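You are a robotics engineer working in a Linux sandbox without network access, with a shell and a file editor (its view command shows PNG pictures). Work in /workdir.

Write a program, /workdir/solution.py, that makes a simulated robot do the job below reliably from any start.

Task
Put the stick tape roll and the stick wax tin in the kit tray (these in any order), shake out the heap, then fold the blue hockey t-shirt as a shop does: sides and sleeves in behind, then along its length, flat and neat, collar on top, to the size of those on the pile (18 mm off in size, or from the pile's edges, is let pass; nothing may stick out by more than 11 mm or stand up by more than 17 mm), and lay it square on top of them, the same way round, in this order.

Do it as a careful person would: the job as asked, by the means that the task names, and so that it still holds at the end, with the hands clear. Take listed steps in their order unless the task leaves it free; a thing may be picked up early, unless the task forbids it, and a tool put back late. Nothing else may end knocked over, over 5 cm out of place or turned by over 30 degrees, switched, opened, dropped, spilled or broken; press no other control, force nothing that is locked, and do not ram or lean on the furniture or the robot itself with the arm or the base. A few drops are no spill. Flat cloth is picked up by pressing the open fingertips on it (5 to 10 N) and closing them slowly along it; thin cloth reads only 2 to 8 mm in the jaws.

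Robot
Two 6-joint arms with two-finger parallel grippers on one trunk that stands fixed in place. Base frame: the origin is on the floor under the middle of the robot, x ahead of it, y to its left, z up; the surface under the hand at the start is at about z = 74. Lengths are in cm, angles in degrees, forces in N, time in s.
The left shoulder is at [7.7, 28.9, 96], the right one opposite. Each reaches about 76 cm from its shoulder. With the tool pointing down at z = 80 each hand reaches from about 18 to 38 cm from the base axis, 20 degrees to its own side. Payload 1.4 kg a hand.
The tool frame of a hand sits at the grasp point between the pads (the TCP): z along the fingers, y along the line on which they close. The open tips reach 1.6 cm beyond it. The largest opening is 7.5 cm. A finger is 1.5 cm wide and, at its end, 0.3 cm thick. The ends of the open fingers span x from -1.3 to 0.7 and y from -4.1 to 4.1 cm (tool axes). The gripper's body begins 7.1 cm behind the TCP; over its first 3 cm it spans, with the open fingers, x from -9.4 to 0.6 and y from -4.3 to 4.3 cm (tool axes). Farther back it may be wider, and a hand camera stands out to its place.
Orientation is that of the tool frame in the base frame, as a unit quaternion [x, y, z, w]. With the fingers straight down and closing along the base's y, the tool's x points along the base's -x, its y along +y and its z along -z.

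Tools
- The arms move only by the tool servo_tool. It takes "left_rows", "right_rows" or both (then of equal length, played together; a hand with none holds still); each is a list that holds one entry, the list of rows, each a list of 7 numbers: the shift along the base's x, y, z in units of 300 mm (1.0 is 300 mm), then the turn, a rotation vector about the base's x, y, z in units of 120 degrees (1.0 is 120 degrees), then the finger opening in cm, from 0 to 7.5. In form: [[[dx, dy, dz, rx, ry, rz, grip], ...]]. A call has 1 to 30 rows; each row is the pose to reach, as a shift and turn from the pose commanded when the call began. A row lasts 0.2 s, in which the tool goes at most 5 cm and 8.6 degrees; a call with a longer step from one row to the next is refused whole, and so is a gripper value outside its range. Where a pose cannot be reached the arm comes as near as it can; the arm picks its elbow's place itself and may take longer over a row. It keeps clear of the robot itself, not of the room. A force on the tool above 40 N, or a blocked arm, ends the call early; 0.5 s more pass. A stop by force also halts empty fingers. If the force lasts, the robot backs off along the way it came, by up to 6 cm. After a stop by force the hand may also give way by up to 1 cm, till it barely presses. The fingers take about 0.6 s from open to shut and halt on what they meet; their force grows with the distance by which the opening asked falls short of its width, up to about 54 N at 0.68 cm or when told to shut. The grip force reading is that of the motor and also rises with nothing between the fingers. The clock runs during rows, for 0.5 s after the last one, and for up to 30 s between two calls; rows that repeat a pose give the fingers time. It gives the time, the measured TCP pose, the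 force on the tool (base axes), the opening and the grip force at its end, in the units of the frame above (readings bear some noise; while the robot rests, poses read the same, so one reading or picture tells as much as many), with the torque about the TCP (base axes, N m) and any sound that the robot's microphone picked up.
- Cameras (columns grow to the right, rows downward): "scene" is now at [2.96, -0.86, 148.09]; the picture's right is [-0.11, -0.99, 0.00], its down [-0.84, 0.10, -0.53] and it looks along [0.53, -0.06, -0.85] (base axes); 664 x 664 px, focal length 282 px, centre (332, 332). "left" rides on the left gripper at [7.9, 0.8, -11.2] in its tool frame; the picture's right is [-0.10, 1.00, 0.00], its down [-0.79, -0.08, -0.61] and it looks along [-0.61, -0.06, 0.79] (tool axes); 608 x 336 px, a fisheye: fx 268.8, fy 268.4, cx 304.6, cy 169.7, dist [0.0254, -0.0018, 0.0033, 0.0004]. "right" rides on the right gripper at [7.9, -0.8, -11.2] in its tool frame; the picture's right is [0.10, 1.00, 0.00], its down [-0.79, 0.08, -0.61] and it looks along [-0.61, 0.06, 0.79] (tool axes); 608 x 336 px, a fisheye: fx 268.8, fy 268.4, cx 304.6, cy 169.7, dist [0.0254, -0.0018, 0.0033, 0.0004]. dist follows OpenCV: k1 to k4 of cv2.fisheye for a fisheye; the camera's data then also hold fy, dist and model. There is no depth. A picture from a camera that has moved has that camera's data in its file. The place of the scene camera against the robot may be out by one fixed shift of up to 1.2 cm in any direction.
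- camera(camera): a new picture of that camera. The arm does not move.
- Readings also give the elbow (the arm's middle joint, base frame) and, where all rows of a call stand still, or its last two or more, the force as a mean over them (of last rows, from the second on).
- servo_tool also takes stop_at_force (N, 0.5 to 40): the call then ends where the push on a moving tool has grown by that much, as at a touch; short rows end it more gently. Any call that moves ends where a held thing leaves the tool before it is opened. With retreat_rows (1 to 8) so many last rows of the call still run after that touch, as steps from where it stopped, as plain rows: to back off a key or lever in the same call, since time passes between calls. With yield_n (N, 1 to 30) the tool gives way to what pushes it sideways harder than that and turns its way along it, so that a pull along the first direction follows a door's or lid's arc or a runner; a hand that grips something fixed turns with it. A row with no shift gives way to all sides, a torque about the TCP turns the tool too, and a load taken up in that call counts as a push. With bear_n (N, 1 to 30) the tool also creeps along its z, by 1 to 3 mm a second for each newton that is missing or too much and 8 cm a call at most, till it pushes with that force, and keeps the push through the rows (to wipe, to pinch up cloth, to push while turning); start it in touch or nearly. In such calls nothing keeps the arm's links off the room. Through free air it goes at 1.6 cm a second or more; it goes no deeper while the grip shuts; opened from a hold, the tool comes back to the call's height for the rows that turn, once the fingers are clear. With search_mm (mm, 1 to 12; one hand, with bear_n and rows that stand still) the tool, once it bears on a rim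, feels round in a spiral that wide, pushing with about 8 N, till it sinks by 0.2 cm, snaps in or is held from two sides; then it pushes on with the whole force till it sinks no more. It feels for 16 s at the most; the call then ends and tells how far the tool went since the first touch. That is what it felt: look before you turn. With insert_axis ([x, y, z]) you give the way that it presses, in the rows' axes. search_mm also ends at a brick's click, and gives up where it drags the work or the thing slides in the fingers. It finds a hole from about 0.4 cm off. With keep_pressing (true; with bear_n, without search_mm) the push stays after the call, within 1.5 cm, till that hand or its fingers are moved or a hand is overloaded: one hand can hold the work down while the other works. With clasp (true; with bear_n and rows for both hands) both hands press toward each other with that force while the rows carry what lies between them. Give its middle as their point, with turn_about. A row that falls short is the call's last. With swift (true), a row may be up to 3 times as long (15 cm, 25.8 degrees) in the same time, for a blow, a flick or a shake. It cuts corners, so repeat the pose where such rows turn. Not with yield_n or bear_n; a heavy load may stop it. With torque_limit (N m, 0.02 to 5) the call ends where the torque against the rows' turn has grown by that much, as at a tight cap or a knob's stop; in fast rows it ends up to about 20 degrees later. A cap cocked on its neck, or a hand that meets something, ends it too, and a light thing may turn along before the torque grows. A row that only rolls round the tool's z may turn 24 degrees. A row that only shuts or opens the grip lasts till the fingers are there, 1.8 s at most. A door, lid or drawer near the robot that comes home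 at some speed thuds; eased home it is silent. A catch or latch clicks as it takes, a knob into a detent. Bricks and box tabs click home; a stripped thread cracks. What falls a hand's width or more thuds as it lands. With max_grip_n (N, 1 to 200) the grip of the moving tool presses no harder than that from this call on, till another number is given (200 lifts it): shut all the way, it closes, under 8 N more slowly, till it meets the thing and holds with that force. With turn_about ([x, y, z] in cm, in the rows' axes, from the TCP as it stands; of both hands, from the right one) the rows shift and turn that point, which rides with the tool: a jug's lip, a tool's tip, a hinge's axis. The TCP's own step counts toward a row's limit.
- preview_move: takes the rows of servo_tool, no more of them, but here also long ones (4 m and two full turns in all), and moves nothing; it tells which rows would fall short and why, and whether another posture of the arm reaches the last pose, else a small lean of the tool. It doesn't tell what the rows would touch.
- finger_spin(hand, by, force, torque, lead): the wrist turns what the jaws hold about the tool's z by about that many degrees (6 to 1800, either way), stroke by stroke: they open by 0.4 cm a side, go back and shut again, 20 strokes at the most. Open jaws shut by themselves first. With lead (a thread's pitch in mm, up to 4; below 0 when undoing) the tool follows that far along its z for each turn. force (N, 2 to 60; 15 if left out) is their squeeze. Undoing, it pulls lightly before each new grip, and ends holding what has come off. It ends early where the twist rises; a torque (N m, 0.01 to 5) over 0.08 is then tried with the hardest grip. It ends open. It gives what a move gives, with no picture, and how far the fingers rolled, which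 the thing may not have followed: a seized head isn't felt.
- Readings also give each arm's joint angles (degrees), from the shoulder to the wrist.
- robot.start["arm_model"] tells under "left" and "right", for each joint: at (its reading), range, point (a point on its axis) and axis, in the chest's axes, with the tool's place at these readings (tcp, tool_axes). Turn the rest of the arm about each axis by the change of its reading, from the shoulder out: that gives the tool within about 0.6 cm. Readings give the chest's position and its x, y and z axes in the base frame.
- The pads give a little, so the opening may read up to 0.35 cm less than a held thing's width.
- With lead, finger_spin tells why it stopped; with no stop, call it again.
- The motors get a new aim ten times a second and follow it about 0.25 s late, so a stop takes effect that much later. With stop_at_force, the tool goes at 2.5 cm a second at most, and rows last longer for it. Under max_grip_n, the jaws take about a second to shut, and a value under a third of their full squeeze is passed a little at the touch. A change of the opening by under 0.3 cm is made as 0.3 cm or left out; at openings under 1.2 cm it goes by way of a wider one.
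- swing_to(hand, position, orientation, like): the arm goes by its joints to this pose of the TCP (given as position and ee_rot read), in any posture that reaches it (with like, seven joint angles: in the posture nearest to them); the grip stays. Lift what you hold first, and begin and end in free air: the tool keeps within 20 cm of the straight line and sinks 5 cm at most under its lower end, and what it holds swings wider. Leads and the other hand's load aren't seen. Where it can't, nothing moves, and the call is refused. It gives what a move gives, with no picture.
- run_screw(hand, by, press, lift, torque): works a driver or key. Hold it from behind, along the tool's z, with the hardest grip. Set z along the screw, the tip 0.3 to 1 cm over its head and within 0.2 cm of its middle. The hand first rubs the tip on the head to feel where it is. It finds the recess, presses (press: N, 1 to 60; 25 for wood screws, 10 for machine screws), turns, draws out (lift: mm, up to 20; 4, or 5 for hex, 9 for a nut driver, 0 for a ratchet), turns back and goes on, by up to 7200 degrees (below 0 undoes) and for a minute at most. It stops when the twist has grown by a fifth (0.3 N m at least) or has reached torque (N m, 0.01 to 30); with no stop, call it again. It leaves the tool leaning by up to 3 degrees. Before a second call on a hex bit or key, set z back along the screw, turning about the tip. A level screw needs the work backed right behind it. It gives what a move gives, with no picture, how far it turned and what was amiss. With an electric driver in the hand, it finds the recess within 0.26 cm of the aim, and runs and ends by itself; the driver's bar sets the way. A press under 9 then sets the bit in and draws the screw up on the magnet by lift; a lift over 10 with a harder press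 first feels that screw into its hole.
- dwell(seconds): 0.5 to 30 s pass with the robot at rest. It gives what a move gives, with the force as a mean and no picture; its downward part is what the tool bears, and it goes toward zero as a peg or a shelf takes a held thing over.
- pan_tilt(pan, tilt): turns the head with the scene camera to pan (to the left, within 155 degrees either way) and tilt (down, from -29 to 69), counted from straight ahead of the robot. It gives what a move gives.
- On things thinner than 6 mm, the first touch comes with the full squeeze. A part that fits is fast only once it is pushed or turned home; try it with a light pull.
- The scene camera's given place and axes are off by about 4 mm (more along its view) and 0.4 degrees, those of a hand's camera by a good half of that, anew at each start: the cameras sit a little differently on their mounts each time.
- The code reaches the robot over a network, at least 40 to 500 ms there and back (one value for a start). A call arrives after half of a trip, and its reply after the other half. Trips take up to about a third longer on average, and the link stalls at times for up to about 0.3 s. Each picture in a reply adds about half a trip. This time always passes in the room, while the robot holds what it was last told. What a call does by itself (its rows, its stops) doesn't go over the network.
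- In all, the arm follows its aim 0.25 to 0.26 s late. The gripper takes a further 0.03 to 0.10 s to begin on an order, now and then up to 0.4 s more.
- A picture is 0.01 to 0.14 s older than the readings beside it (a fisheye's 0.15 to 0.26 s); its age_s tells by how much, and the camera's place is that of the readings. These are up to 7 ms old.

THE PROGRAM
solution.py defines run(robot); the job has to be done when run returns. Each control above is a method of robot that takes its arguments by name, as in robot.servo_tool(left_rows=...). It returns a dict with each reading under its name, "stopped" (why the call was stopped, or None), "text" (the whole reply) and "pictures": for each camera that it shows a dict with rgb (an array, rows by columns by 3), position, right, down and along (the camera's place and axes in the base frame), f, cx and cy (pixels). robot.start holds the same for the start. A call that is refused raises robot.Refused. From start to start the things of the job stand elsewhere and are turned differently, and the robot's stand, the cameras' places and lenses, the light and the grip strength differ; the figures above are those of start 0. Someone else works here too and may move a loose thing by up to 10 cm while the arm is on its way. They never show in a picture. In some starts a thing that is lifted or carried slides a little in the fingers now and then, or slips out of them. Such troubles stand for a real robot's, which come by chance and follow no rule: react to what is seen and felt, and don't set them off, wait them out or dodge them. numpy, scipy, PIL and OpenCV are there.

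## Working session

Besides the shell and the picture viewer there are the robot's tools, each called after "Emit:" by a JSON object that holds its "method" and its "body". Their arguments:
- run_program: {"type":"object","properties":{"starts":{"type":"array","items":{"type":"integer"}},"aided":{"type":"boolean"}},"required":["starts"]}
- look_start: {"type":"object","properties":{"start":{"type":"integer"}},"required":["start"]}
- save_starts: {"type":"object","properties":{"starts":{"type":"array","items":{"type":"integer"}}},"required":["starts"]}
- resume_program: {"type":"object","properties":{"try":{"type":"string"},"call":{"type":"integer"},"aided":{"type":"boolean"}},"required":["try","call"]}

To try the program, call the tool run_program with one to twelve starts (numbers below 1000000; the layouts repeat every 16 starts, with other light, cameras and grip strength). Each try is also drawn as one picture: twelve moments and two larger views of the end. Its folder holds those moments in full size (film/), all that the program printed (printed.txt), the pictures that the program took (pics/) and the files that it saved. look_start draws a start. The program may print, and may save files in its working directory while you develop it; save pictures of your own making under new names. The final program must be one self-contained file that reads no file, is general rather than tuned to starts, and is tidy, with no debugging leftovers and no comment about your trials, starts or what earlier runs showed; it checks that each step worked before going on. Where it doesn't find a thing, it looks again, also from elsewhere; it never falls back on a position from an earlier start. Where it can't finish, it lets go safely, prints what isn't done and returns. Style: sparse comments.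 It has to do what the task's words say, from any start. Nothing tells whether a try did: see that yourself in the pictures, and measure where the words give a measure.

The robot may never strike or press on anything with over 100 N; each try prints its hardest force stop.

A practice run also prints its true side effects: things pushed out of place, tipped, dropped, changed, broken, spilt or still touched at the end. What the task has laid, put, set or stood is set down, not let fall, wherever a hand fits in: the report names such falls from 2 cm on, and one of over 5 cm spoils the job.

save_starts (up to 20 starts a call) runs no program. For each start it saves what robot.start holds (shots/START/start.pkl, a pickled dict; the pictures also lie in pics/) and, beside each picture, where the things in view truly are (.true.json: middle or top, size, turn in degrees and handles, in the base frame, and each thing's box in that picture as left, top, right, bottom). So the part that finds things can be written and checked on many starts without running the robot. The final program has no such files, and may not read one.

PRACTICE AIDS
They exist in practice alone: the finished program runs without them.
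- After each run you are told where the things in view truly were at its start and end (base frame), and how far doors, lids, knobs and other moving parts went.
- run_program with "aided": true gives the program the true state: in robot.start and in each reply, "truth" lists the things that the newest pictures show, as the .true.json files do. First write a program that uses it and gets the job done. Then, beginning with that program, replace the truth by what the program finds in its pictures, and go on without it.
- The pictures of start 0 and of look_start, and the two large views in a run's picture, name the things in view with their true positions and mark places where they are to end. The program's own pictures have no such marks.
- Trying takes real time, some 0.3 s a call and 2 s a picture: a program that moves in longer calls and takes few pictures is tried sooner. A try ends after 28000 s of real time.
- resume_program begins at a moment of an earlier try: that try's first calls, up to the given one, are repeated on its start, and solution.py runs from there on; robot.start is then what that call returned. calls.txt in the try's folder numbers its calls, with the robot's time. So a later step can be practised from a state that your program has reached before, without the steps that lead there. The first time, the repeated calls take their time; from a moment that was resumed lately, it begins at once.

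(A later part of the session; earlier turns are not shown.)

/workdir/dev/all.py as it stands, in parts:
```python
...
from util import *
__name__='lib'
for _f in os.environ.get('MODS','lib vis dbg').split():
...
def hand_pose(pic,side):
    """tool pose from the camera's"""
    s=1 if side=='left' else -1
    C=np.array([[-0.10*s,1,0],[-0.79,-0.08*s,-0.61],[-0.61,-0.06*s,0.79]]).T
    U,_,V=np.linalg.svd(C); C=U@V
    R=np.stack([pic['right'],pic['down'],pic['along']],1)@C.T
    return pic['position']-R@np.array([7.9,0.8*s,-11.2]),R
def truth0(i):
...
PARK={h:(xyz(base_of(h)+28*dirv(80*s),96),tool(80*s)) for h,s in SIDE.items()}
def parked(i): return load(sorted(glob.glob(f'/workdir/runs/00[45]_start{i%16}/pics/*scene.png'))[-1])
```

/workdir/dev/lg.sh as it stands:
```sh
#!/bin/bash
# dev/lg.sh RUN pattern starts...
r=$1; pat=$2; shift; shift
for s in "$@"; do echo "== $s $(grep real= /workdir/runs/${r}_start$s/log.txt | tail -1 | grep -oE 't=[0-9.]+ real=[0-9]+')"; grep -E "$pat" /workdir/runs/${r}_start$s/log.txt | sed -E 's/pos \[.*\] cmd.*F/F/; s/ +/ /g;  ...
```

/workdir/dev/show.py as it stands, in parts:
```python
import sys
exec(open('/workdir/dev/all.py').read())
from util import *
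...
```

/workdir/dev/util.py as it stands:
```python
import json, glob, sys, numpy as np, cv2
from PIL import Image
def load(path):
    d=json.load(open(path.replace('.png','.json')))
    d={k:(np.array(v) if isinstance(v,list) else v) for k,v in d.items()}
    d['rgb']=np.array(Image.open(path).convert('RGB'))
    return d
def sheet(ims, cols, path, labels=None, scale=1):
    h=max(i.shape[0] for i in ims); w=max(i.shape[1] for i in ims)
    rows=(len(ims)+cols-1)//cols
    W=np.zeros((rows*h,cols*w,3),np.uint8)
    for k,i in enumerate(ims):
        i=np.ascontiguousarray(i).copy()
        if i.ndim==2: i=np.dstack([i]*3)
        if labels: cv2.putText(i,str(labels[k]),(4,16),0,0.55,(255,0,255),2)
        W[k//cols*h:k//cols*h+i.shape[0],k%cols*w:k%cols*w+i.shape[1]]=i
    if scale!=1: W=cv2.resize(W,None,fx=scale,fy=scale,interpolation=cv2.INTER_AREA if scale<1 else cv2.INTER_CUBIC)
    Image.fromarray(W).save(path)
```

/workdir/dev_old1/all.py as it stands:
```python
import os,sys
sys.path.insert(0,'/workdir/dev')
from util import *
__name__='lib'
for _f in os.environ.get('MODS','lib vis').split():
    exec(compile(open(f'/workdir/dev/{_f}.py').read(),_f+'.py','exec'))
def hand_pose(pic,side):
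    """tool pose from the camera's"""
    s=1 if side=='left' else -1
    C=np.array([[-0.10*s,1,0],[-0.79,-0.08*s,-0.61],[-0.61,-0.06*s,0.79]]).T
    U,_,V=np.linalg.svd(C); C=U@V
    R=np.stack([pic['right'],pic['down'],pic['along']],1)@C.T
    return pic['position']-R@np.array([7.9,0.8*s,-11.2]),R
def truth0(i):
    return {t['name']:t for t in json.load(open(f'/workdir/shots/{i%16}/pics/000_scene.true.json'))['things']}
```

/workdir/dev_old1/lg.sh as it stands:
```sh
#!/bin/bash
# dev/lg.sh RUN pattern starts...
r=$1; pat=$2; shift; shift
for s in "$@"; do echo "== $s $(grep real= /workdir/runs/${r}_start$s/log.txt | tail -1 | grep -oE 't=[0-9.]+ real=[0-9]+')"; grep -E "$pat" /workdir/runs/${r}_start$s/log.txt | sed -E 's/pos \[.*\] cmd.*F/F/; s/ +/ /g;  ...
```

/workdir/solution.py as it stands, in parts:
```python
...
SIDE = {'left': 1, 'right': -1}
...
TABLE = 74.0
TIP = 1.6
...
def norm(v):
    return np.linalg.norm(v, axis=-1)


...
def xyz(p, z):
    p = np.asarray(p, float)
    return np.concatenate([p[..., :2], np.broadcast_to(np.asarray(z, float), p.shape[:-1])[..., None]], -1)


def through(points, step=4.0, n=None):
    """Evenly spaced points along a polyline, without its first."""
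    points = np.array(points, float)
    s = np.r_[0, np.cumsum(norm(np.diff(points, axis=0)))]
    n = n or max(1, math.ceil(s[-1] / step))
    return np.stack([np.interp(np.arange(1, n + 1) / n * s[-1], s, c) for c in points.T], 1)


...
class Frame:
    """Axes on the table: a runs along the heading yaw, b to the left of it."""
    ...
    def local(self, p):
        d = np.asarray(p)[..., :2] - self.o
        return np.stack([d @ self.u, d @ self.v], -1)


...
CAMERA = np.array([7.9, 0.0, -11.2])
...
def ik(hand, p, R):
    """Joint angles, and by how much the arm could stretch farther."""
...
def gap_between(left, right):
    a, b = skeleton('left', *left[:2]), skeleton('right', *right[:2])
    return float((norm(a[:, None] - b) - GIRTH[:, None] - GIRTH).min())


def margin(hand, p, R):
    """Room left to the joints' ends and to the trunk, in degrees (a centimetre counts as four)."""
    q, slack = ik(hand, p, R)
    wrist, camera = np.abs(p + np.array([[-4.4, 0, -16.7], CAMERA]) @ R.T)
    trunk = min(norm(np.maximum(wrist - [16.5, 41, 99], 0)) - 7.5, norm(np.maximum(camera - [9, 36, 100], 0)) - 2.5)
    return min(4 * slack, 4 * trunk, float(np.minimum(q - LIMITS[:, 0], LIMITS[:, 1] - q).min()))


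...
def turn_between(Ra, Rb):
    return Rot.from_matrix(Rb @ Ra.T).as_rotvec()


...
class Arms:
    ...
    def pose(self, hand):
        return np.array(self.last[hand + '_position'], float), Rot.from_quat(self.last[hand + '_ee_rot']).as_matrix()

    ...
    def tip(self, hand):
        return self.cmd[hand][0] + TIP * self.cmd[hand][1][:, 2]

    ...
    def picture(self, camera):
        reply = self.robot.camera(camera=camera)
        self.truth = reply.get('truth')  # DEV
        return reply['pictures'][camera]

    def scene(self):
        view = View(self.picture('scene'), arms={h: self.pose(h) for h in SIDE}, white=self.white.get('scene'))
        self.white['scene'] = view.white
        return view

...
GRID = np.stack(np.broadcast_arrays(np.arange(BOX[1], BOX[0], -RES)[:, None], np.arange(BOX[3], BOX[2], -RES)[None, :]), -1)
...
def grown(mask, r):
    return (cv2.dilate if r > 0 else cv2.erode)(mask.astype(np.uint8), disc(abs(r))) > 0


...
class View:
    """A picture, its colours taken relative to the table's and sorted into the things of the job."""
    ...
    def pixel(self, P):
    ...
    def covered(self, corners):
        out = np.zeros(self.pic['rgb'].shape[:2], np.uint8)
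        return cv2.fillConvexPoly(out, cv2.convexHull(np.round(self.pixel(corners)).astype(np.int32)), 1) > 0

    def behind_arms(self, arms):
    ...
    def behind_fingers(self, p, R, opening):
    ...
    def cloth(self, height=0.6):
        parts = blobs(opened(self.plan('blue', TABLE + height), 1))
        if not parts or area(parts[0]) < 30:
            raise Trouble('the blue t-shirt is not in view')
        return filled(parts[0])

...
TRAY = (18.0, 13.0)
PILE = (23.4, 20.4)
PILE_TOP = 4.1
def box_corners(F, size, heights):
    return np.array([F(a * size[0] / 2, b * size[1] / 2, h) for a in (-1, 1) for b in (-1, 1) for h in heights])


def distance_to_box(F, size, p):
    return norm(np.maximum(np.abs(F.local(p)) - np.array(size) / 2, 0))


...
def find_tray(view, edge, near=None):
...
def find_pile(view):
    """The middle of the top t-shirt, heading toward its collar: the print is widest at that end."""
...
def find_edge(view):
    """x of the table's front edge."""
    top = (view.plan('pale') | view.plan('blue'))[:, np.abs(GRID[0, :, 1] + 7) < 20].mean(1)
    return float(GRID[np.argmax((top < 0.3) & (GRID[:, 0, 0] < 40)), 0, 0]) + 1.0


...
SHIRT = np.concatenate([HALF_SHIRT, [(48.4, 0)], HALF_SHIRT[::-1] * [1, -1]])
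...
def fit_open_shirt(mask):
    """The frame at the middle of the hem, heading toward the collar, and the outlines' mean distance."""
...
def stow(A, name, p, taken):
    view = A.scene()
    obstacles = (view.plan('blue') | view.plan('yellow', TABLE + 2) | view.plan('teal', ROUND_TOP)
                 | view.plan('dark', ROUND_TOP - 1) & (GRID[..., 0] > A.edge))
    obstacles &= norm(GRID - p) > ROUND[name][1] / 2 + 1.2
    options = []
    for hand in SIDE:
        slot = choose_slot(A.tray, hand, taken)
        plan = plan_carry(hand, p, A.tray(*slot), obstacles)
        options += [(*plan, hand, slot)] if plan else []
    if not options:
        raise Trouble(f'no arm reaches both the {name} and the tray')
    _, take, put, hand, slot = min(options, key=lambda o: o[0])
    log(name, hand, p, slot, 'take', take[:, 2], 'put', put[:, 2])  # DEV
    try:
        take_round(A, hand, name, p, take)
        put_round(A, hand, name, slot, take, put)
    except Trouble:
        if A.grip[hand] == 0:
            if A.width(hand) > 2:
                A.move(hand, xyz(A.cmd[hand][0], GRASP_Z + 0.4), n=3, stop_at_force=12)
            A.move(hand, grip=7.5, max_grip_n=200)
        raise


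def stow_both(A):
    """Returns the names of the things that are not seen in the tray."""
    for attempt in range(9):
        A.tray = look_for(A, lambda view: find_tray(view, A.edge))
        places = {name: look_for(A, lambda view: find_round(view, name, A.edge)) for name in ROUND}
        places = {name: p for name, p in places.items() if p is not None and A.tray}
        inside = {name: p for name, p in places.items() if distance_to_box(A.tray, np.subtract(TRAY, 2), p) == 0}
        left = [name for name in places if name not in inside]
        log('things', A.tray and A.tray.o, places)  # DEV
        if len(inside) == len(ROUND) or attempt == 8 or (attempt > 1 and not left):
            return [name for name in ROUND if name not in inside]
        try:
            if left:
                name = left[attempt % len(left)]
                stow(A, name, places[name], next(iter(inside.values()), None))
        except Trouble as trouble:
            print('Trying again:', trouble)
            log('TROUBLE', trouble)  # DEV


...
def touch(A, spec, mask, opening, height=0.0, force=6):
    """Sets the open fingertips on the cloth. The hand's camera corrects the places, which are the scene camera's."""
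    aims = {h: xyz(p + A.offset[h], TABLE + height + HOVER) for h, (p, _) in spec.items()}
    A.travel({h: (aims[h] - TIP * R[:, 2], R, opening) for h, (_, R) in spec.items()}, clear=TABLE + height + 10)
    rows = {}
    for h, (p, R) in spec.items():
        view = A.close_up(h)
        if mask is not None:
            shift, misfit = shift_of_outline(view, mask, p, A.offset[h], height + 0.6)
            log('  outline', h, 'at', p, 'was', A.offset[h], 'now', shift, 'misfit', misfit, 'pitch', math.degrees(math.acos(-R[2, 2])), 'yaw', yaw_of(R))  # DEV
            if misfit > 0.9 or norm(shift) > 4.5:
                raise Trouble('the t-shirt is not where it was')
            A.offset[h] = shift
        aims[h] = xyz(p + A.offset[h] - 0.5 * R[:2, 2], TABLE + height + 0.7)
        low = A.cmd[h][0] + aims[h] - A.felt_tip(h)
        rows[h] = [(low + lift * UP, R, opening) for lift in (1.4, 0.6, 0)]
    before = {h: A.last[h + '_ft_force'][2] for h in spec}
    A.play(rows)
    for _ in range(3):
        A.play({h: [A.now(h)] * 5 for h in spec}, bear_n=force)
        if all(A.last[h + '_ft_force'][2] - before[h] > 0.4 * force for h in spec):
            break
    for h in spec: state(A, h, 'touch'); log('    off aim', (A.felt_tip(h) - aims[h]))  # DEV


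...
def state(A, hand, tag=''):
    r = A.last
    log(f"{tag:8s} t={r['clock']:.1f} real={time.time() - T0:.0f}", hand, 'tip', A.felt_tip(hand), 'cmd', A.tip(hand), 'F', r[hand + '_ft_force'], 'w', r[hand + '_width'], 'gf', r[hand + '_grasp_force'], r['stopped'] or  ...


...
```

```bash
cd /workdir; cat > dev/mock.py <<'E'
"""Rough stand-in: one-layer PBD cloth without self contact, drawn into synthetic pictures."""
exec(open('/workdir/dev/all.py').read().replace("__name__='lib'","_main=__name__; __name__='lib'"))
import pickle, runpy, shutil
from matplotlib_free import inside_poly
class Refused(Exception): pass
H=2.0
def mesh():
    rim=through([*SHIRT,SHIRT[0]],0.1); idx={}; P=[]; tris=[]; quads=[]
    def pt(i,j):
        if (i,j) not in idx:
            p=np.array([i*H,j*H*1.014])
            if not inside_poly(p,SHIRT): p=rim[norm(rim-p).argmin()]
            idx[i,j]=len(P); P.append(p)
        return idx[i,j]
    for i in range(26):
        for j in range(-15,15):
            if inside_poly(np.array([(i+.5)*H,(j+.5)*H*1.014]),SHIRT):
                q=[pt(i,j),pt(i+1,j),pt(i+1,j+1),pt(i,j+1)]; quads.append(q); tris+=[q[:3],[q[0],q[2],q[3]]]
    E={}
    for q in quads:
        for k in range(4): E[tuple(sorted((q[k],q[(k+1)%4])))]=(1,0.6)
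        E[tuple(sorted((q[0],q[2])))]=(0.6,0.1); E[tuple(sorted((q[1],q[3])))]=(0.6,0.1)
    for (i,j),k in idx.items():
        for o in ((i+2,j),(i,j+2)):
            if o in idx and ((i+o[0])//2,(j+o[1])//2) in idx: E[k,idx[o]]=(0.5,0.002)
    P=np.array(P); cols=[]
    for (a,b),k in E.items():
        for used,l in cols:
            if a not in used and b not in used: break
        else: used,l=set(),[]; cols.append((used,l))
        used|={a,b}; l.append((a,b,norm(P[a]-P[b]),*k))
    return P,np.array(tris),[(c[:,0].astype(int),c[:,1].astype(int),c[:,2],c[:,3]/2,c[:,4]/2) for c in (np.array(l) for _,l in cols)]
UV,TRI,COLS=mesh()
tc=UV[TRI].mean(1); PRINT=((abs(tc[:,0]-37.5)<1.6)&(abs(tc[:,1])<6))|((abs(tc[:,0]-32)<4)&(abs(tc[:,1])<1.5))
MARK=[norm(UV-p).argmin() for p in ((0,-18.25),(0,18.25),(38.6,27.4),(38.6,-27.4),(48.4,0))]
class Mock:
    Refused=Refused
    def __init__(s,i):
        s.rng=np.random.default_rng(i); s.start=pickle.load(open(f'/workdir/shots/{i%16}/start.pkl','rb')); s.t=0; s.n=0
        s.st={h:[np.array(s.start[h+'_position']),Rot.from_quat(s.start[h+'_ee_rot']).as_matrix(),7.5] for h in SIDE}
        s.cam=parked(i); V=View(s.cam,arms=PARK); s.E=find_edge(V)-1; s.pile=find_pile(V); s.tray=find_tray(V,s.E)
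        m=V.cloth(0.4); F,r=fit_open_shirt(m); s.hold={}; s.force={h:0 for h in SIDE}
        s.shift=np.r_[s.rng.normal(0,0.6,2),0]
        s.X=F(*UV.T,0.2); s.V=0*s.X; s.order=np.zeros(len(UV)); s.awake=0
        if r>1:
            c=GRID[m].mean(0); X=np.c_[UV-[25,0],0*UV[:,0]]@Rot.random(random_state=i).as_matrix().T
            s.X=X*0.0+xyz(c,TABLE+30)+X; k=s.rng.integers(len(UV)); s.hold['x']=([k],np.zeros((1,3)))
            for z in [*[135]*8,*np.linspace(135,76,25)]: s.awake=2; s.step({'x':xyz(c+s.rng.normal(0,1.2,2),z)})
            del s.hold['x']; s.awake=4
            for _ in range(4): s.step({})
    def step(s,tips):
        if s.hold: s.awake=3
        if s.awake<=0: return
        s.awake-=1; N=50; dt=0.2/N; X,V=s.X,s.V
        goals=[(np.array(ix),X[ix].copy(),tips[h]+off) for h,(ix,off) in s.hold.items()]
        w=np.ones(len(X))
        for ix,_,_ in goals: w[ix]=0
        W=[(w[a]/np.maximum(w[a]+w[b],1)*2,w[b]/np.maximum(w[a]+w[b],1)*2) for a,b,*_ in COLS]
        for k in range(N):
            V[:,2]-=500*dt; X0=X; X=X+V*dt
            for ix,a,b in goals: X[ix]=a+(b-a)*(k+1)/N
            for (a,b,L,ks,kc),(wa,wb) in zip(COLS,W):
                d=X[b]-X[a]; n=np.sqrt((d*d).sum(1))+1e-9; e=1-L/n; e*=np.where(e>0,ks,kc)
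                X[a]+=d*(e*wa)[:,None]; X[b]-=d*(e*wb)[:,None]
            l=np.abs(s.pile.local(X)); g=TABLE+0.2+PILE_TOP*np.clip(np.minimum(PILE[0]/2+1-l[:,0],PILE[1]/2+1-l[:,1])/1.0,0,1)
            pen=np.where((X[:,0]>s.E)&(X0[:,2]>TABLE-0.5),g-X[:,2],0).clip(0)*w
            X[:,2]+=pen; d=X[:,:2]-X0[:,:2]; X[:,:2]-=d*np.minimum(1,0.45*np.minimum(pen,0.05)/(norm(d)+1e-9))[:,None]
            side=(X[:,0]>s.E)&(X0[:,2]<=TABLE-0.5)&(X[:,2]<TABLE)&(X[:,2]>TABLE-4); X[side,0]=s.E
            X[:,2]=X[:,2].clip(0); V=(X-X0)/dt*0.97; V[:,2]=np.where(pen>0.05,0,V[:,2])
        s.X,s.V=X,V; up=X[:,2]>g+1.2; s.order[up]=s.t+X[up,2]*0.01
    def rep(s,stopped=None):
        X=s.X.round(1); r={'stopped':stopped,'clock':s.t,'pictures':{},'text':'','truth':[dict(name='blue',own_corners=X[MARK[:4]].tolist(),neck=X[MARK[4]].tolist(),top_z=X[:,2].max())]}
        for h,(p,R,g) in s.st.items():
            r[h+'_position']=p.round(2).tolist(); r[h+'_ee_rot']=Rot.from_matrix(R).as_quat().tolist(); r[h+'_width']=g if g>0 else 0.3*(h in s.hold); r[h+'_ft_force']=[0,0,s.force[h]]; r[h+'_grasp_force']=50 if g==0 else 0
        return r
    def servo_tool(s,**k):
        hs=[h for h in SIDE if h+'_rows' in k]; n=len(k[hs[0]+'_rows'][0]); assert 1<=n<=30; m=3 if k.get('swift') else 1
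        base={h:list(s.st[h]) for h in hs}
        for h in hs:
            s.force[h]=k.get('bear_n',0)
            if 'bear_n' in k:
                p,R,_=base[h]; tip=p+TIP*R[:,2]; z=TABLE+0.3+PILE_TOP*(distance_to_box(s.pile,PILE,tip)==0); s.st[h][0]=base[h][0]=p+R[:,2]*(tip[2]-z)/-R[2,2]
        for j in range(n):
            for h in hs:
                r=k[h+'_rows'][0][j]; p0,R0,_=base[h]; pp,RR,g=s.st[h]
                p=p0+np.array(r[:3])*30; R=Rot.from_rotvec(np.radians(np.array(r[3:6])*120)).as_matrix()@R0
                assert norm(p-pp)<=5*m and np.degrees(norm(turn_between(RR,R)))<=8.6*m
                q=ik(h,p,R)[0]; dq=np.abs(q-ik(h,pp,RR)[0]).max()
                if margin(h,p,R)<-1 or dq>35*m: print(f'  t={s.t:.0f} {h} row {j}/{n} margin {margin(h,p,R):.1f} p',p,'q',q.round(),'dq',round(dq))
                cam=p+R@CAMERA
                if cam[0]>s.E and cam[2]<TABLE+2.5+3.5*(distance_to_box(s.tray,TRAY,cam)<2)+4*(distance_to_box(s.pile,PILE,cam)<2): print(f'  t={s.t:.0f} {h} camera low',cam)
                s.st[h]=[p,R,r[6]]; tip=pp+TIP*RR[:,2]
                if r[6]==0 and g>0:
                    d=(s.X-tip)@RR; ix=np.where((abs(d[:,0])<1.3)&(abs(d[:,1])<2.0)&(abs(s.X[:,2]-tip[2])<3))[0]
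                    if len(ix): s.hold[h]=(ix,(s.X[ix]-tip)*[0.6,0.6,0])
                elif r[6]>7 and 'bear_n' in k and norm(p-pp)>0.1 and h not in s.hold: s.hold[h]=(np.arange(len(s.X)),s.X-tip); s.R0=RR; s.off0=s.X-tip
                elif r[6]>0 and 'bear_n' not in k: s.hold.pop(h,None)
                if h in s.hold and r[6]>7: s.hold[h]=(s.hold[h][0],s.off0@(R@s.R0.T).T)
            gap=gap_between(*[s.st[h] for h in SIDE])
            if gap<1: print(f'  t={s.t:.0f} arms gap {gap:.1f}',*[s.st[h][0] for h in SIDE])
            s.t+=0.2; s.step({h:p+TIP*R[:,2] for h,(p,R,g) in s.st.items()})
            if 'stop_at_force' in k and len(s.hold)==2:
                a,b=(s.hold[h][0] for h in SIDE)
                if norm(s.X[a].mean(0)-s.X[b].mean(0))>1.04*norm(UV[a][:,None]-UV[b]).min()+1: return s.rep('force')
        for _ in range(3): s.t+=0.2; s.step({h:p+TIP*R[:,2] for h,(p,R,g) in s.st.items()})
        return s.rep()
    def dwell(s,seconds): s.t+=seconds; return s.rep()
    def pan_tilt(s,**k): return s.rep()
    def camera(s,camera):
        if camera=='scene': pic=dict(s.cam); true=dict(pic,position=pic['position']+s.shift)
        else:
            p,R,g=s.st[camera]; pic=dict(s.start['pictures'][camera]); p0,R0=hand_pose(pic,camera)
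            pic.update({k:R@R0.T@pic[k] for k in ('right','down','along')},position=p+R@R0.T@(pic['position']-p0)); true=pic
        V=View.__new__(View); V.pic=true; img=np.full(pic['rgb'].shape,(70,55,45),np.uint8)
        def poly(P,c,step=None):
            P=through([*P,P[0]],step) if step else P
            cv2.fillPoly(img,[np.round(V.pixel(P)*8).astype(np.int32)],c,cv2.LINE_8,3)
        poly(np.array([(s.E,70,74),(110,70,74),(110,-120,74),(s.E,-120,74.)]),(200,200,196),2)
        for F,size,hs,c in ((s.tray,TRAY,(0,3.5),(220,190,30)),(s.pile,PILE,(0,2),(110,110,115)),(s.pile,PILE,(2.5,3.8),(160,35,35))): img[V.covered(box_corners(F,size,hs))]=c
        for a,size in ((4,(3,12)),(-2,(9,3))): img[V.covered(box_corners(Frame(s.pile(a,0),s.pile.yaw),size,(4.1,4.1)))]=230
        T=s.X[TRI]; nrm=np.cross(T[:,1]-T[:,0],T[:,2]-T[:,0]); front=(nrm*(true['position']-T[:,0])).sum(1)<0; o=s.order[TRI].mean(1)
        rank=o.argsort().argsort()/len(o); px=np.round(V.pixel(T)*8).astype(np.int32)
        for i in np.argsort(o+1e3*np.maximum(T[:,:,2].mean(1)-80,0)):
            if T[i,0,2]>TABLE-0.5 or T[i,0,0]<s.E: cv2.fillConvexPoly(img,px[i],(225,225,225) if front[i] and PRINT[i] else tuple(int(c*(0.85+0.25*front[i]+0.1*rank[i])) for c in (60,100,170)),cv2.LINE_8,3)
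        img[V.behind_arms({h:s.st[h][:2] for h in SIDE}) if camera=='scene' else grown(V.behind_fingers(*s.st[camera])&(V.covered(np.array([p+R@v for v in ((-15,-9,2),(-15,9,2),(2,-9,2),(2,9,2),(-9,-9,-9),(-9,9,-9))]))),-3)]=60
        pic['rgb']=img; s.n+=1; f=f'pics/{s.n:03d}_{camera}'
        Image.fromarray(img).save(f+'.png'); json.dump({k:(v.tolist() if isinstance(v,np.ndarray) else v) for k,v in pic.items() if k!='rgb'},open(f+'.json','w'))
        r=s.rep(); r['pictures']={camera:pic}; return r
if _main=='__main__':
    for i in map(int,sys.argv[1:]):
        d=f'/workdir/runs/mock_start{i}'; shutil.rmtree(d,True); os.makedirs(d+'/pics'); os.chdir(d)
        g=runpy.run_path('/workdir/solution.py'); G=g['run'].__globals__; m=Mock(i)
        def things(A): A.tray=find_tray(A.scene(),A.edge); return []
        G['stow_both']=things; t=time.time(); g['run'](m); print('start',i,'time',round(m.t),'real',round(time.time()-t))
E
cat > dev/matplotlib_free.py <<'E'
import cv2,numpy as np
def inside_poly(p,poly): return cv2.pointPolygonTest(poly.astype(np.float32),(float(p[0]),float(p[1])),False)>=0
E
(python3 dev/mock.py 2 1 > /tmp/a.txt 2>&1 & python3 dev/mock.py 11 12 >/tmp/b.txt 2>&1; wait); cat /tmp/a.txt /tmp/b.txt | cut -c1-160 | head -40; W=200 dev/lg.sh mock 'Error|Trouble|STRIP|PACKET|END|HEM|sights|hem corner|place|File' 2 12
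```

```text
start 2 time 124 real 10
start 1 time 127 real 10
start 11 time 126 real 10
start 12 time 145 real 11
== 2 t=115.0 real=10
 hem corner 1 [ 3.6 12. ] [ 0.1 -1. ] half 9.93
 hem corner -1 [ 1.9 -14. ] [0.3 1. ] half 9.93
STRIP [ 22.9 -18.2] 1.48 48.43 [[ -7.7 -9.4 -9.5 -9.6 -9.7 -10.1 -10.2 -10.3 -10.2]
place [14. -9.] 8
STRIP [14. -8.9] 7.73 [[ -9.5 -9.5 -9.8 -9.8 -10.1 -10.1 -10.2 -10.2 -10.4]
HEM [21.1 -7.1] 6.37 [[-10. -10.2 -10.2 -10.1 -10.1 -10.1 -10.2 -10.2 -10.2]
sights {'left': array([-0.5, 9.6]), 'right': array([ 0.2, -9.9])} {'left': array([4.5, 9.1]), 'right': array([ 4.5, -9.1])}
PACKET [42.4 -3.4] 193.06 22.47 [[-11.7 -11.7 -11.9 -11.9 -11.6 -11.3 -10.7 -10.6 -10.7]
END [-8.7 -9.7] 71.18 28.26 [[ -5.8 -7.9 -12.3 -13.9 -12.7 -10.4 -6.4 -5. 1.1]
== 12 t=135.4 real=11
 hem corner 1 [ 0.9 12.3] [ 0.6 -0.8] half 9.94
 hem corner -1 [ 1.9 -14.7] [0.4 0.9] half 9.94
STRIP [ 26.3 -23.1] -0.69 48.41 [[ -7.4 -7.3 -8.3 -9.7 -9.7 -9.9 -10. -10.2 -10.4]
place [ 11. -15.] 8
STRIP [ 10.6 -13.8] 6.16 [[ -9.9 -10.2 -10.1 -10.2 -10.2 -10.1 -10.2 -10.2 -10.1]
HEM [ 25.2 -10.8] 3.65 [[ -9.3 -9.2 -9.1 -9. -9.1 -9. -9.3 -9.7 -10.3]
sights {'left': array([-0.3, 8.6]), 'right': array([ 0.5, -9.1])} {'left': array([4.5, 8.8]), 'right': array([ 4.5, -8.8])}
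PACKET [46.6 -8.9] 185.18 22.11 [[-10.4 -11.1 -11.1 -11.2 -11.2 -11.4 -11.3 -10.5 -10.5]
END [-7.8 -9.7] 67.06 31.02 [[ -3.8 -7.3 -10.5 -10.9 -8.2 -7.7 -8.6 -5.3 -3.9]
```

```bash
cd /workdir; ls; ls dev runs; wc -l dev/*.py
```

```text
dev
dev_old1
pics
runs
shots
solution.py
start0
v
dev:
all.py
common.py
dbg.py
e1.py
e2.py
e3.py
e4.py
e5.py
e6.py
e7.py
fitcol.py
fitcol2.py
fitcol3.py
fitcol4.py
fitcol5.py
fold.py
lg.sh
lib.py
matplotlib_free.py
mk.sh
mock.py
moves.py
probe.py
show.py
t_things.py
t_vis.py
things.py
util.py
vis.py

runs:
002_start1
003_start1
004_start0
004_start1
004_start2
004_start3
004_start4
004_start5
004_start6
004_start7
005_start10
005_start11
005_start12
005_start13
005_start14
005_start15
005_start8
005_start9
006_start2
006_start3
006_start4
006_start9
007_start1
007_start11
007_start15
007_start2
007_start4
007_start9
008_start0
008_start1
008_start10
008_start11
008_start13
008_start15
008_start18
008_start2
008_start3
008_start5
008_start6
008_start8
009_start1
009_start11
009_start18
009_start2
009_start27
009_start8
010_start2
010_start3
010_start4
mock_start1
mock_start11
mock_start12
mock_start2
    24 dev/all.py
    84 dev/common.py
    25 dev/dbg.py
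    32 dev/e1.py
     6 dev/e2.py
    30 dev/e3.py
    46 dev/e4.py
   212 dev/e5.py
   243 dev/e6.py
    23 dev/e7.py
    30 dev/fitcol.py
    31 dev/fitcol2.py
    17 dev/fitcol3.py
    25 dev/fitcol4.py
    37 dev/fitcol5.py
   208 dev/fold.py
   361 dev/lib.py
     2 dev/matplotlib_free.py
   134 dev/mock.py
   112 dev/moves.py
    36 dev/probe.py
    19 dev/show.py
    13 dev/t_things.py
     6 dev/t_vis.py
   143 dev/things.py
    18 dev/util.py
   294 dev/vis.py
  2211 total
```

```bash
cd /workdir; cat dev/lib.py
```

```text
"""Stows the tape roll and the wax tin, opens out and folds the t-shirt, and lays it on the pile."""
import math
import numpy as np
import cv2
from scipy.spatial.transform import Rotation as Rot

SIDE = {'left': 1, 'right': -1}
OTHER = {'left': 'right', 'right': 'left'}
TABLE = 74.0
TIP = 1.6
UP = np.array([0.0, 0.0, 1.0])


class Trouble(Exception):
    """A step did not go as planned; the caller looks again."""


# ---------------------------------------------------------------- geometry

def norm(v):
    return np.linalg.norm(v, axis=-1)


def unit(v):
    v = np.asarray(v, float)
    return v / max(norm(v), 1e-9)


def rot(axis, deg):
    return Rot.from_rotvec(unit(axis) * math.radians(deg)).as_matrix()


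def heading(v):
    return math.degrees(math.atan2(v[1], v[0]))


def dirv(deg):
    return np.array([math.cos(math.radians(deg)), math.sin(math.radians(deg))])


def wrap(a, period=360.0):
    return (a + period / 2) % period - period / 2


def xyz(p, z):
    p = np.asarray(p, float)
    return np.concatenate([p[..., :2], np.broadcast_to(np.asarray(z, float), p.shape[:-1])[..., None]], -1)


def through(points, step=4.0, n=None):
    """Evenly spaced points along a polyline, without its first."""
    points = np.array(points, float)
    s = np.r_[0, np.cumsum(norm(np.diff(points, axis=0)))]
    n = n or max(1, math.ceil(s[-1] / step))
    return np.stack([np.interp(np.arange(1, n + 1) / n * s[-1], s, c) for c in points.T], 1)


def climb(score, start, spread, levels=5):
    q, step = np.array(start, float), np.array(spread, float)
    best = score(q)
    for _ in range(levels):
        for _ in range(12):
            before = best
            for move in np.concatenate([np.diag(step), -np.diag(step)]):
                value = score(q + move)
                if value > best:
                    q, best = q + move, value
            if best == before:
                break
        step /= 2
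    return q, best


class Frame:
    """Axes on the table: a runs along the heading yaw, b to the left of it."""

    def __init__(self, origin, yaw):
        self.o, self.yaw, self.u, self.v = np.array(origin, float)[:2], yaw, dirv(yaw), dirv(yaw + 90)

    def __call__(self, a, b, height=None):
        p = self.o + np.multiply.outer(a, self.u) + np.multiply.outer(b, self.v)
        return p if height is None else xyz(p, TABLE + height)

    def local(self, p):
        d = np.asarray(p)[..., :2] - self.o
        return np.stack([d @ self.u, d @ self.v], -1)


# ---------------------------------------------------------------- the arms' build

LIMITS = np.array([[-110, 110], [-88, 118], [2, 162], [-88, 88], [2, 178], [-118, 118]], float)
CAMERA = np.array([7.9, 0.0, -11.2])
GIRTH = np.array([6.0, 5.5, 5.1, 4.5, 4.3, 7.3, 4.0, 2.5, 2.0, 2.0])


def base_of(hand):
    return np.array([6.0, 30.0 * SIDE[hand]])


def radial(hand, p):
    return heading(np.asarray(p)[:2] - base_of(hand))


def stretch_to(hand, p):
    return norm(np.asarray(p)[..., :2] - base_of(hand))


def tool(yaw, pitch=0.0):
    """Fingers down, facing yaw and closing across it; pitch leans the tips forward."""
    return rot(UP, yaw) @ rot([0, 1, 0], -pitch) @ np.diag([-1.0, 1.0, -1.0])


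def yaw_of(R):
    """The heading that the tool would face if it were stood upright."""
    upright = rot(np.cross(R[:, 2], -UP), math.degrees(math.acos(np.clip(-R[2, 2], -1, 1)))) @ R
    return heading(-upright[:2, 0])


def ik(hand, p, R):
    """Joint angles, and by how much the arm could stretch farther."""
    wrist = np.asarray(p, float) - 4.4 * R[:, 0] - 16.7 * R[:, 2]
    turn = radial(hand, wrist)
    u, n = xyz(dirv(turn), 0), xyz(dirv(turn + 90), 0)
    side = float(np.clip(R[:, 2] @ n, -1, 1))
    d = unit(R[:, 2] - side * n)
    pitch = (math.degrees(math.atan2(d @ u, d[2])) + 60) % 360 - 60
    fore = wrist - 7.35 * d - xyz(base_of(hand), 96)
    r, h = fore @ u - 2.0, fore[2]
    bend = math.acos(np.clip((r * r + h * h - 26.4 ** 2 - 25.22 ** 2) / (2 * 26.4 * 25.22), -1, 1))
    shoulder = math.degrees(math.atan2(r, h) - math.atan2(25.22 * math.sin(bend), 26.4 + 25.22 * math.cos(bend)))
    elbow = math.degrees(bend) + 13.76
    x0 = np.cross(n, d)
    roll = math.degrees(math.atan2(np.cross(x0, R[:, 0]) @ R[:, 2], x0 @ R[:, 0]))
    q = np.array([turn, shoulder, elbow, pitch - shoulder - elbow, 90 + math.degrees(math.asin(side)), roll])
    return q, 51.62 - math.hypot(r, h)


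def chain(hand, q):
    """Shoulder, elbow, the two wrist joints, the TCP and the tool's axes."""
    u, n = xyz(dirv(q[0]), 0), xyz(dirv(q[0] + 90), 0)
    upper, fore, d = (math.sin(a) * u + math.cos(a) * UP for a in np.radians([q[1], q[1] + q[2] - 13.76, q[1:4].sum()]))
    joints = np.cumsum([xyz(base_of(hand), 96) + 2 * u, 26.4 * upper, 25.22 * fore, 7.35 * d], 0)
    z = math.sin(math.radians(q[4])) * d - math.cos(math.radians(q[4])) * n
    x = rot(z, q[5]) @ np.cross(n, d)
    return joints, joints[3] + 16.7 * z + 4.4 * x, np.stack([x, np.cross(z, x), z], 1)


def skeleton(hand, p, R):
    """Centres of the balls, of radius GIRTH, that stand for the arm."""
    shoulder, elbow, wrist, roll = chain(hand, ik(hand, p, R)[0])[0]
    gripper = p + np.array([[-4.4, 0, -10], [-2.2, 0, -4.5], [0, 0, 0], CAMERA]) @ R.T
    return np.array([shoulder, elbow, (elbow + wrist) / 2, (elbow + 3 * wrist) / 4, wrist, roll, *gripper])


def gap_between(left, right):
    a, b = skeleton('left', *left[:2]), skeleton('right', *right[:2])
    return float((norm(a[:, None] - b) - GIRTH[:, None] - GIRTH).min())


def margin(hand, p, R):
    """Room left to the joints' ends and to the trunk, in degrees (a centimetre counts as four)."""
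    q, slack = ik(hand, p, R)
    wrist, camera = np.abs(p + np.array([[-4.4, 0, -16.7], CAMERA]) @ R.T)
    trunk = min(norm(np.maximum(wrist - [16.5, 41, 99], 0)) - 7.5, norm(np.maximum(camera - [9, 36, 100], 0)) - 2.5)
    return min(4 * slack, 4 * trunk, float(np.minimum(q - LIMITS[:, 0], LIMITS[:, 1] - q).min()))


def tip_pose(hand, tip, R, need=4.0):
    """The tool with its fingertips at tip, leaned away from or toward the arm's base by as little as it takes."""
    axis, best = xyz(dirv(radial(hand, tip) - 90), 0), (-1e9, None)
    for lean in range(0, 100, 2) if stretch_to(hand, tip) > 33 else sorted(range(-40, 70, 2), key=abs):
        R2 = rot(axis, lean) @ R
        pose = (tip - TIP * R2[:, 2], R2)
        room = margin(hand, *pose)
        if room >= need:
            return pose
        best = max(best, (room, pose), key=lambda b: b[0])
    return best[1]


def leaned(hand, p, R, need=3.0):
    return tip_pose(hand, p + TIP * R[:, 2], R, need)[1]


def turn_between(Ra, Rb):
    return Rot.from_matrix(Rb @ Ra.T).as_rotvec()


def blend(a, b, t):
    return (a[0] + (b[0] - a[0]) * t, Rot.from_rotvec(turn_between(a[1], b[1]) * t).as_matrix() @ a[1],
            a[2] + (b[2] - a[2]) * t)


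def steps_needed(a, b, step=4.8, turn=8.3):
    return max(1, math.ceil(norm(b[0] - a[0]) / step), math.ceil(np.degrees(norm(turn_between(a[1], b[1]))) / turn))


def kept_apart(rows):
    """Leans both tools about their fingertips, wrists outward, wherever the arms would meet."""
    def leaning(i, angle):
        out = {}
        for h in SIDE:
            p, R, grip = rows[h][i]
            R2 = rot(np.cross(rows[OTHER[h]][i][0] - p, UP), angle) @ R
            out[h] = (*tip_pose(h, p + TIP * R[:, 2], R2, 1.0), grip) if angle > 0 else rows[h][i]
        return out

    n = len(rows['left'])
    need = np.array([next((a for a in range(0, 36, 4) if gap_between(**leaning(i, a)) > 2.2), 36) for i in range(n)])
    need = (need - 5 * np.abs(np.arange(n)[:, None] - np.arange(n))).max(1)
    fixed = [leaning(i, need[i]) for i in range(n)]
    return {h: [f[h] for f in fixed] for h in SIDE}


# ---------------------------------------------------------------- moving

class Arms:
    """Keeps the commanded poses. A row is (TCP, tool axes, opening) in the base frame."""

    def __init__(self, robot):
        self.robot, self.last = robot, robot.start
        self.cmd = {h: self.pose(h) for h in SIDE}
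        self.grip = {h: min(7.5, round(self.width(h), 1)) for h in SIDE}
        self.unsure = {h: True for h in SIDE}
        self.offset = {h: np.zeros(2) for h in SIDE}
        self.white = {}
        self.edge, self.tray = BOX[0], None

    def pose(self, hand):
        return np.array(self.last[hand + '_position'], float), Rot.from_quat(self.last[hand + '_ee_rot']).as_matrix()

    def pos(self, hand):
        return self.pose(hand)[0]

    def width(self, hand):
        return self.last[hand + '_width']

    def now(self, hand):
        return (*self.cmd[hand], self.grip[hand])

    def tip(self, hand):
        return self.cmd[hand][0] + TIP * self.cmd[hand][1][:, 2]

    def felt_tip(self, hand):
        p, R = self.pose(hand)
        return p + TIP * R[:, 2]

    def play(self, rows, **options):
        """Plays rows (hand -> list) and tells whether they ran to their end."""
        n = max(len(r) for r in rows.values())
        rows = {h: [self.now(h)] + r + r[-1:] * (n - len(r)) for h, r in rows.items()}
        k = 3 if options.get('swift') else 1
        fine = {h: [] for h in rows}
        for i in range(n):
            m = max(steps_needed(r[i], r[i + 1], 4.8 * k, 8.3 * k) for r in rows.values())
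            for h, r in rows.items():
                fine[h] += [blend(r[i], r[i + 1], (j + 1) / m) for j in range(m)]
        total = len(fine[h])
        for i in range(0, total, 30):
            args = {h + '_rows': [[[*((p - self.cmd[h][0]) / 30).tolist(),
                                    *(np.degrees(turn_between(self.cmd[h][1], R)) / 120).tolist(),
                                    float(np.clip(g, 0, 7.5))] for p, R, g in r[i:i + 30]]] for h, r in fine.items()}
            self.last = self.robot.servo_tool(**args, **options)
            cut = bool(self.last['stopped']) or any('out of reach' in key for key in self.last)
            if cut: log('   !', self.last['stopped'], [(k, self.last[k]) for k in self.last if 'out of reach' in k])  # DEV
            for h, r in fine.items():
                p, R, self.grip[h] = r[i:i + 30][-1]
                self.cmd[h] = (np.array(p, float), R)
                if cut:
                    self.cmd[h], self.unsure[h] = self.pose(h), True
                elif 'bear_n' in options:
                    self.cmd[h], self.unsure[h] = (self.pos(h), R), True
                elif self.unsure[h] and i + 30 >= total and p[2] > TABLE + 6:
                    self.cmd[h], self.unsure[h] = self.pose(h), False
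            if cut:
                return False
        return True

    def line(self, hand, p=None, R=None, grip=None, n=1, step=4.5, start=None):
        a = start or self.now(hand)
        b = (a[0] if p is None else np.asarray(p, float), a[1] if R is None else R, a[2] if grip is None else grip)
        n = max(n, steps_needed(a, b, step))
        return [(*blend(a, b, (i + 1) / n)[:2], b[2]) for i in range(n)]

    def move(self, hand, p=None, R=None, grip=None, n=1, **options):
        return self.play({hand: self.line(hand, p, R, grip, n)}, **options)

    def swing(self, hand, start, p, R, grip):
        """Rows that go round the arm's base, by way of its joint angles."""
        qa, qb = ik(hand, *start[:2])[0], ik(hand, p, R)[0]
        ea, eb = start[0] - chain(hand, qa)[1], p - chain(hand, qb)[1]
        way = []
        for t in np.arange(1, 60) / 60:
            _, at, axes = chain(hand, qa + (qb - qa) * t)
            at = at + ea * (1 - t) + eb * t
            way.append((xyz(at, max(at[2], min(start[0][2], p[2]))), axes, grip))
        way.append((p, R, grip))
        rows = [start]
        for a, b in zip(way, way[1:]):
            if steps_needed(rows[-1], b) > 1:
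                rows.append(a)
        return [(at, leaned(hand, at, axes, 1.0), grip) for at, axes, _ in rows[1:]] + way[-1:]

    def route(self, hand, p, R, grip=None, clear=TABLE + 11):
        """Up, across at a safe height, and down to the pose."""
        rows = [self.now(hand)]
        p0, R0, grip0 = rows[0]
        if p0[2] < clear - 1:
            rows += self.line(hand, xyz(p0, clear), leaned(hand, xyz(p0, clear), R0))
        over = xyz(p, max(p[2], clear))
        rows += self.swing(hand, rows[-1], over, leaned(hand, over, R) if p[2] < clear else R, grip0 if grip is None else grip)
        if p[2] < clear:
            rows += self.line(hand, p, R, start=rows[-1], step=3.5)
        return rows[1:]

    def travel(self, goals, clear=TABLE + 11):
        if not self.play({h: self.route(h, *goal, clear=clear) for h, goal in goals.items()}):
            raise Trouble('an arm did not get there')

    def aside(self, hand, angle=50):
        return xyz(base_of(hand) + 29 * dirv(angle * SIDE[hand]), 94), tool(angle * SIDE[hand])

    def park(self, *hands, angle=50):
        away = [h for h in hands or SIDE if norm(self.cmd[h][0] - self.aside(h, angle)[0]) > 3]
        if away:
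            self.play({h: self.route(h, *self.aside(h, angle)) for h in away})

    def trace(self, hand, tips, R=None):
        """Rows that take the fingertips through tips while the tool turns evenly to R."""
        R0 = self.cmd[hand][1]
        R = tool(yaw_of(R0)) if R is None else R
        here, there = radial(hand, self.cmd[hand][0]), radial(hand, tips[-1])
        yaws = [here + wrap(yaw_of(R0) - here), there + wrap(yaw_of(R) - there)]
        leans = [turn_between(tool(yaw), axes) for yaw, axes in zip(yaws, (R0, R))]
        rows = []
        for t, tip in zip(np.arange(1, len(tips) + 1) / len(tips), tips):
            lean = Rot.from_rotvec(leans[0] * (1 - t) + leans[1] * t).as_matrix()
            rows.append((*tip_pose(hand, np.asarray(tip, float), lean @ tool(yaws[0] * (1 - t) + yaws[1] * t)), self.grip[hand]))
        return rows

    def glide(self, paths, step=3.5, **options):
        """paths: hand -> (way points of the fingertips, tool axes at the end or None for upright)."""
        ways = {h: [self.tip(h), *points] for h, (points, _) in paths.items()}
        n = max(len(through(way, step)) for way in ways.values())
        rows = {h: self.trace(h, through(ways[h], n=n), R) for h, (_, R) in paths.items()}
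        return self.play(kept_apart(rows) if len(rows) == 2 else rows, **options)

    def picture(self, camera):
        reply = self.robot.camera(camera=camera)
        self.truth = reply.get('truth')  # DEV
        return reply['pictures'][camera]

    def scene(self):
        view = View(self.picture('scene'), arms={h: self.pose(h) for h in SIDE}, white=self.white.get('scene'))
        self.white['scene'] = view.white
        return view

    def close_up(self, hand):
        view = View(self.picture(hand), fingers=(*self.pose(hand), self.width(hand)), white=self.white.get(hand))
        self.white[hand] = view.white
        return view
```

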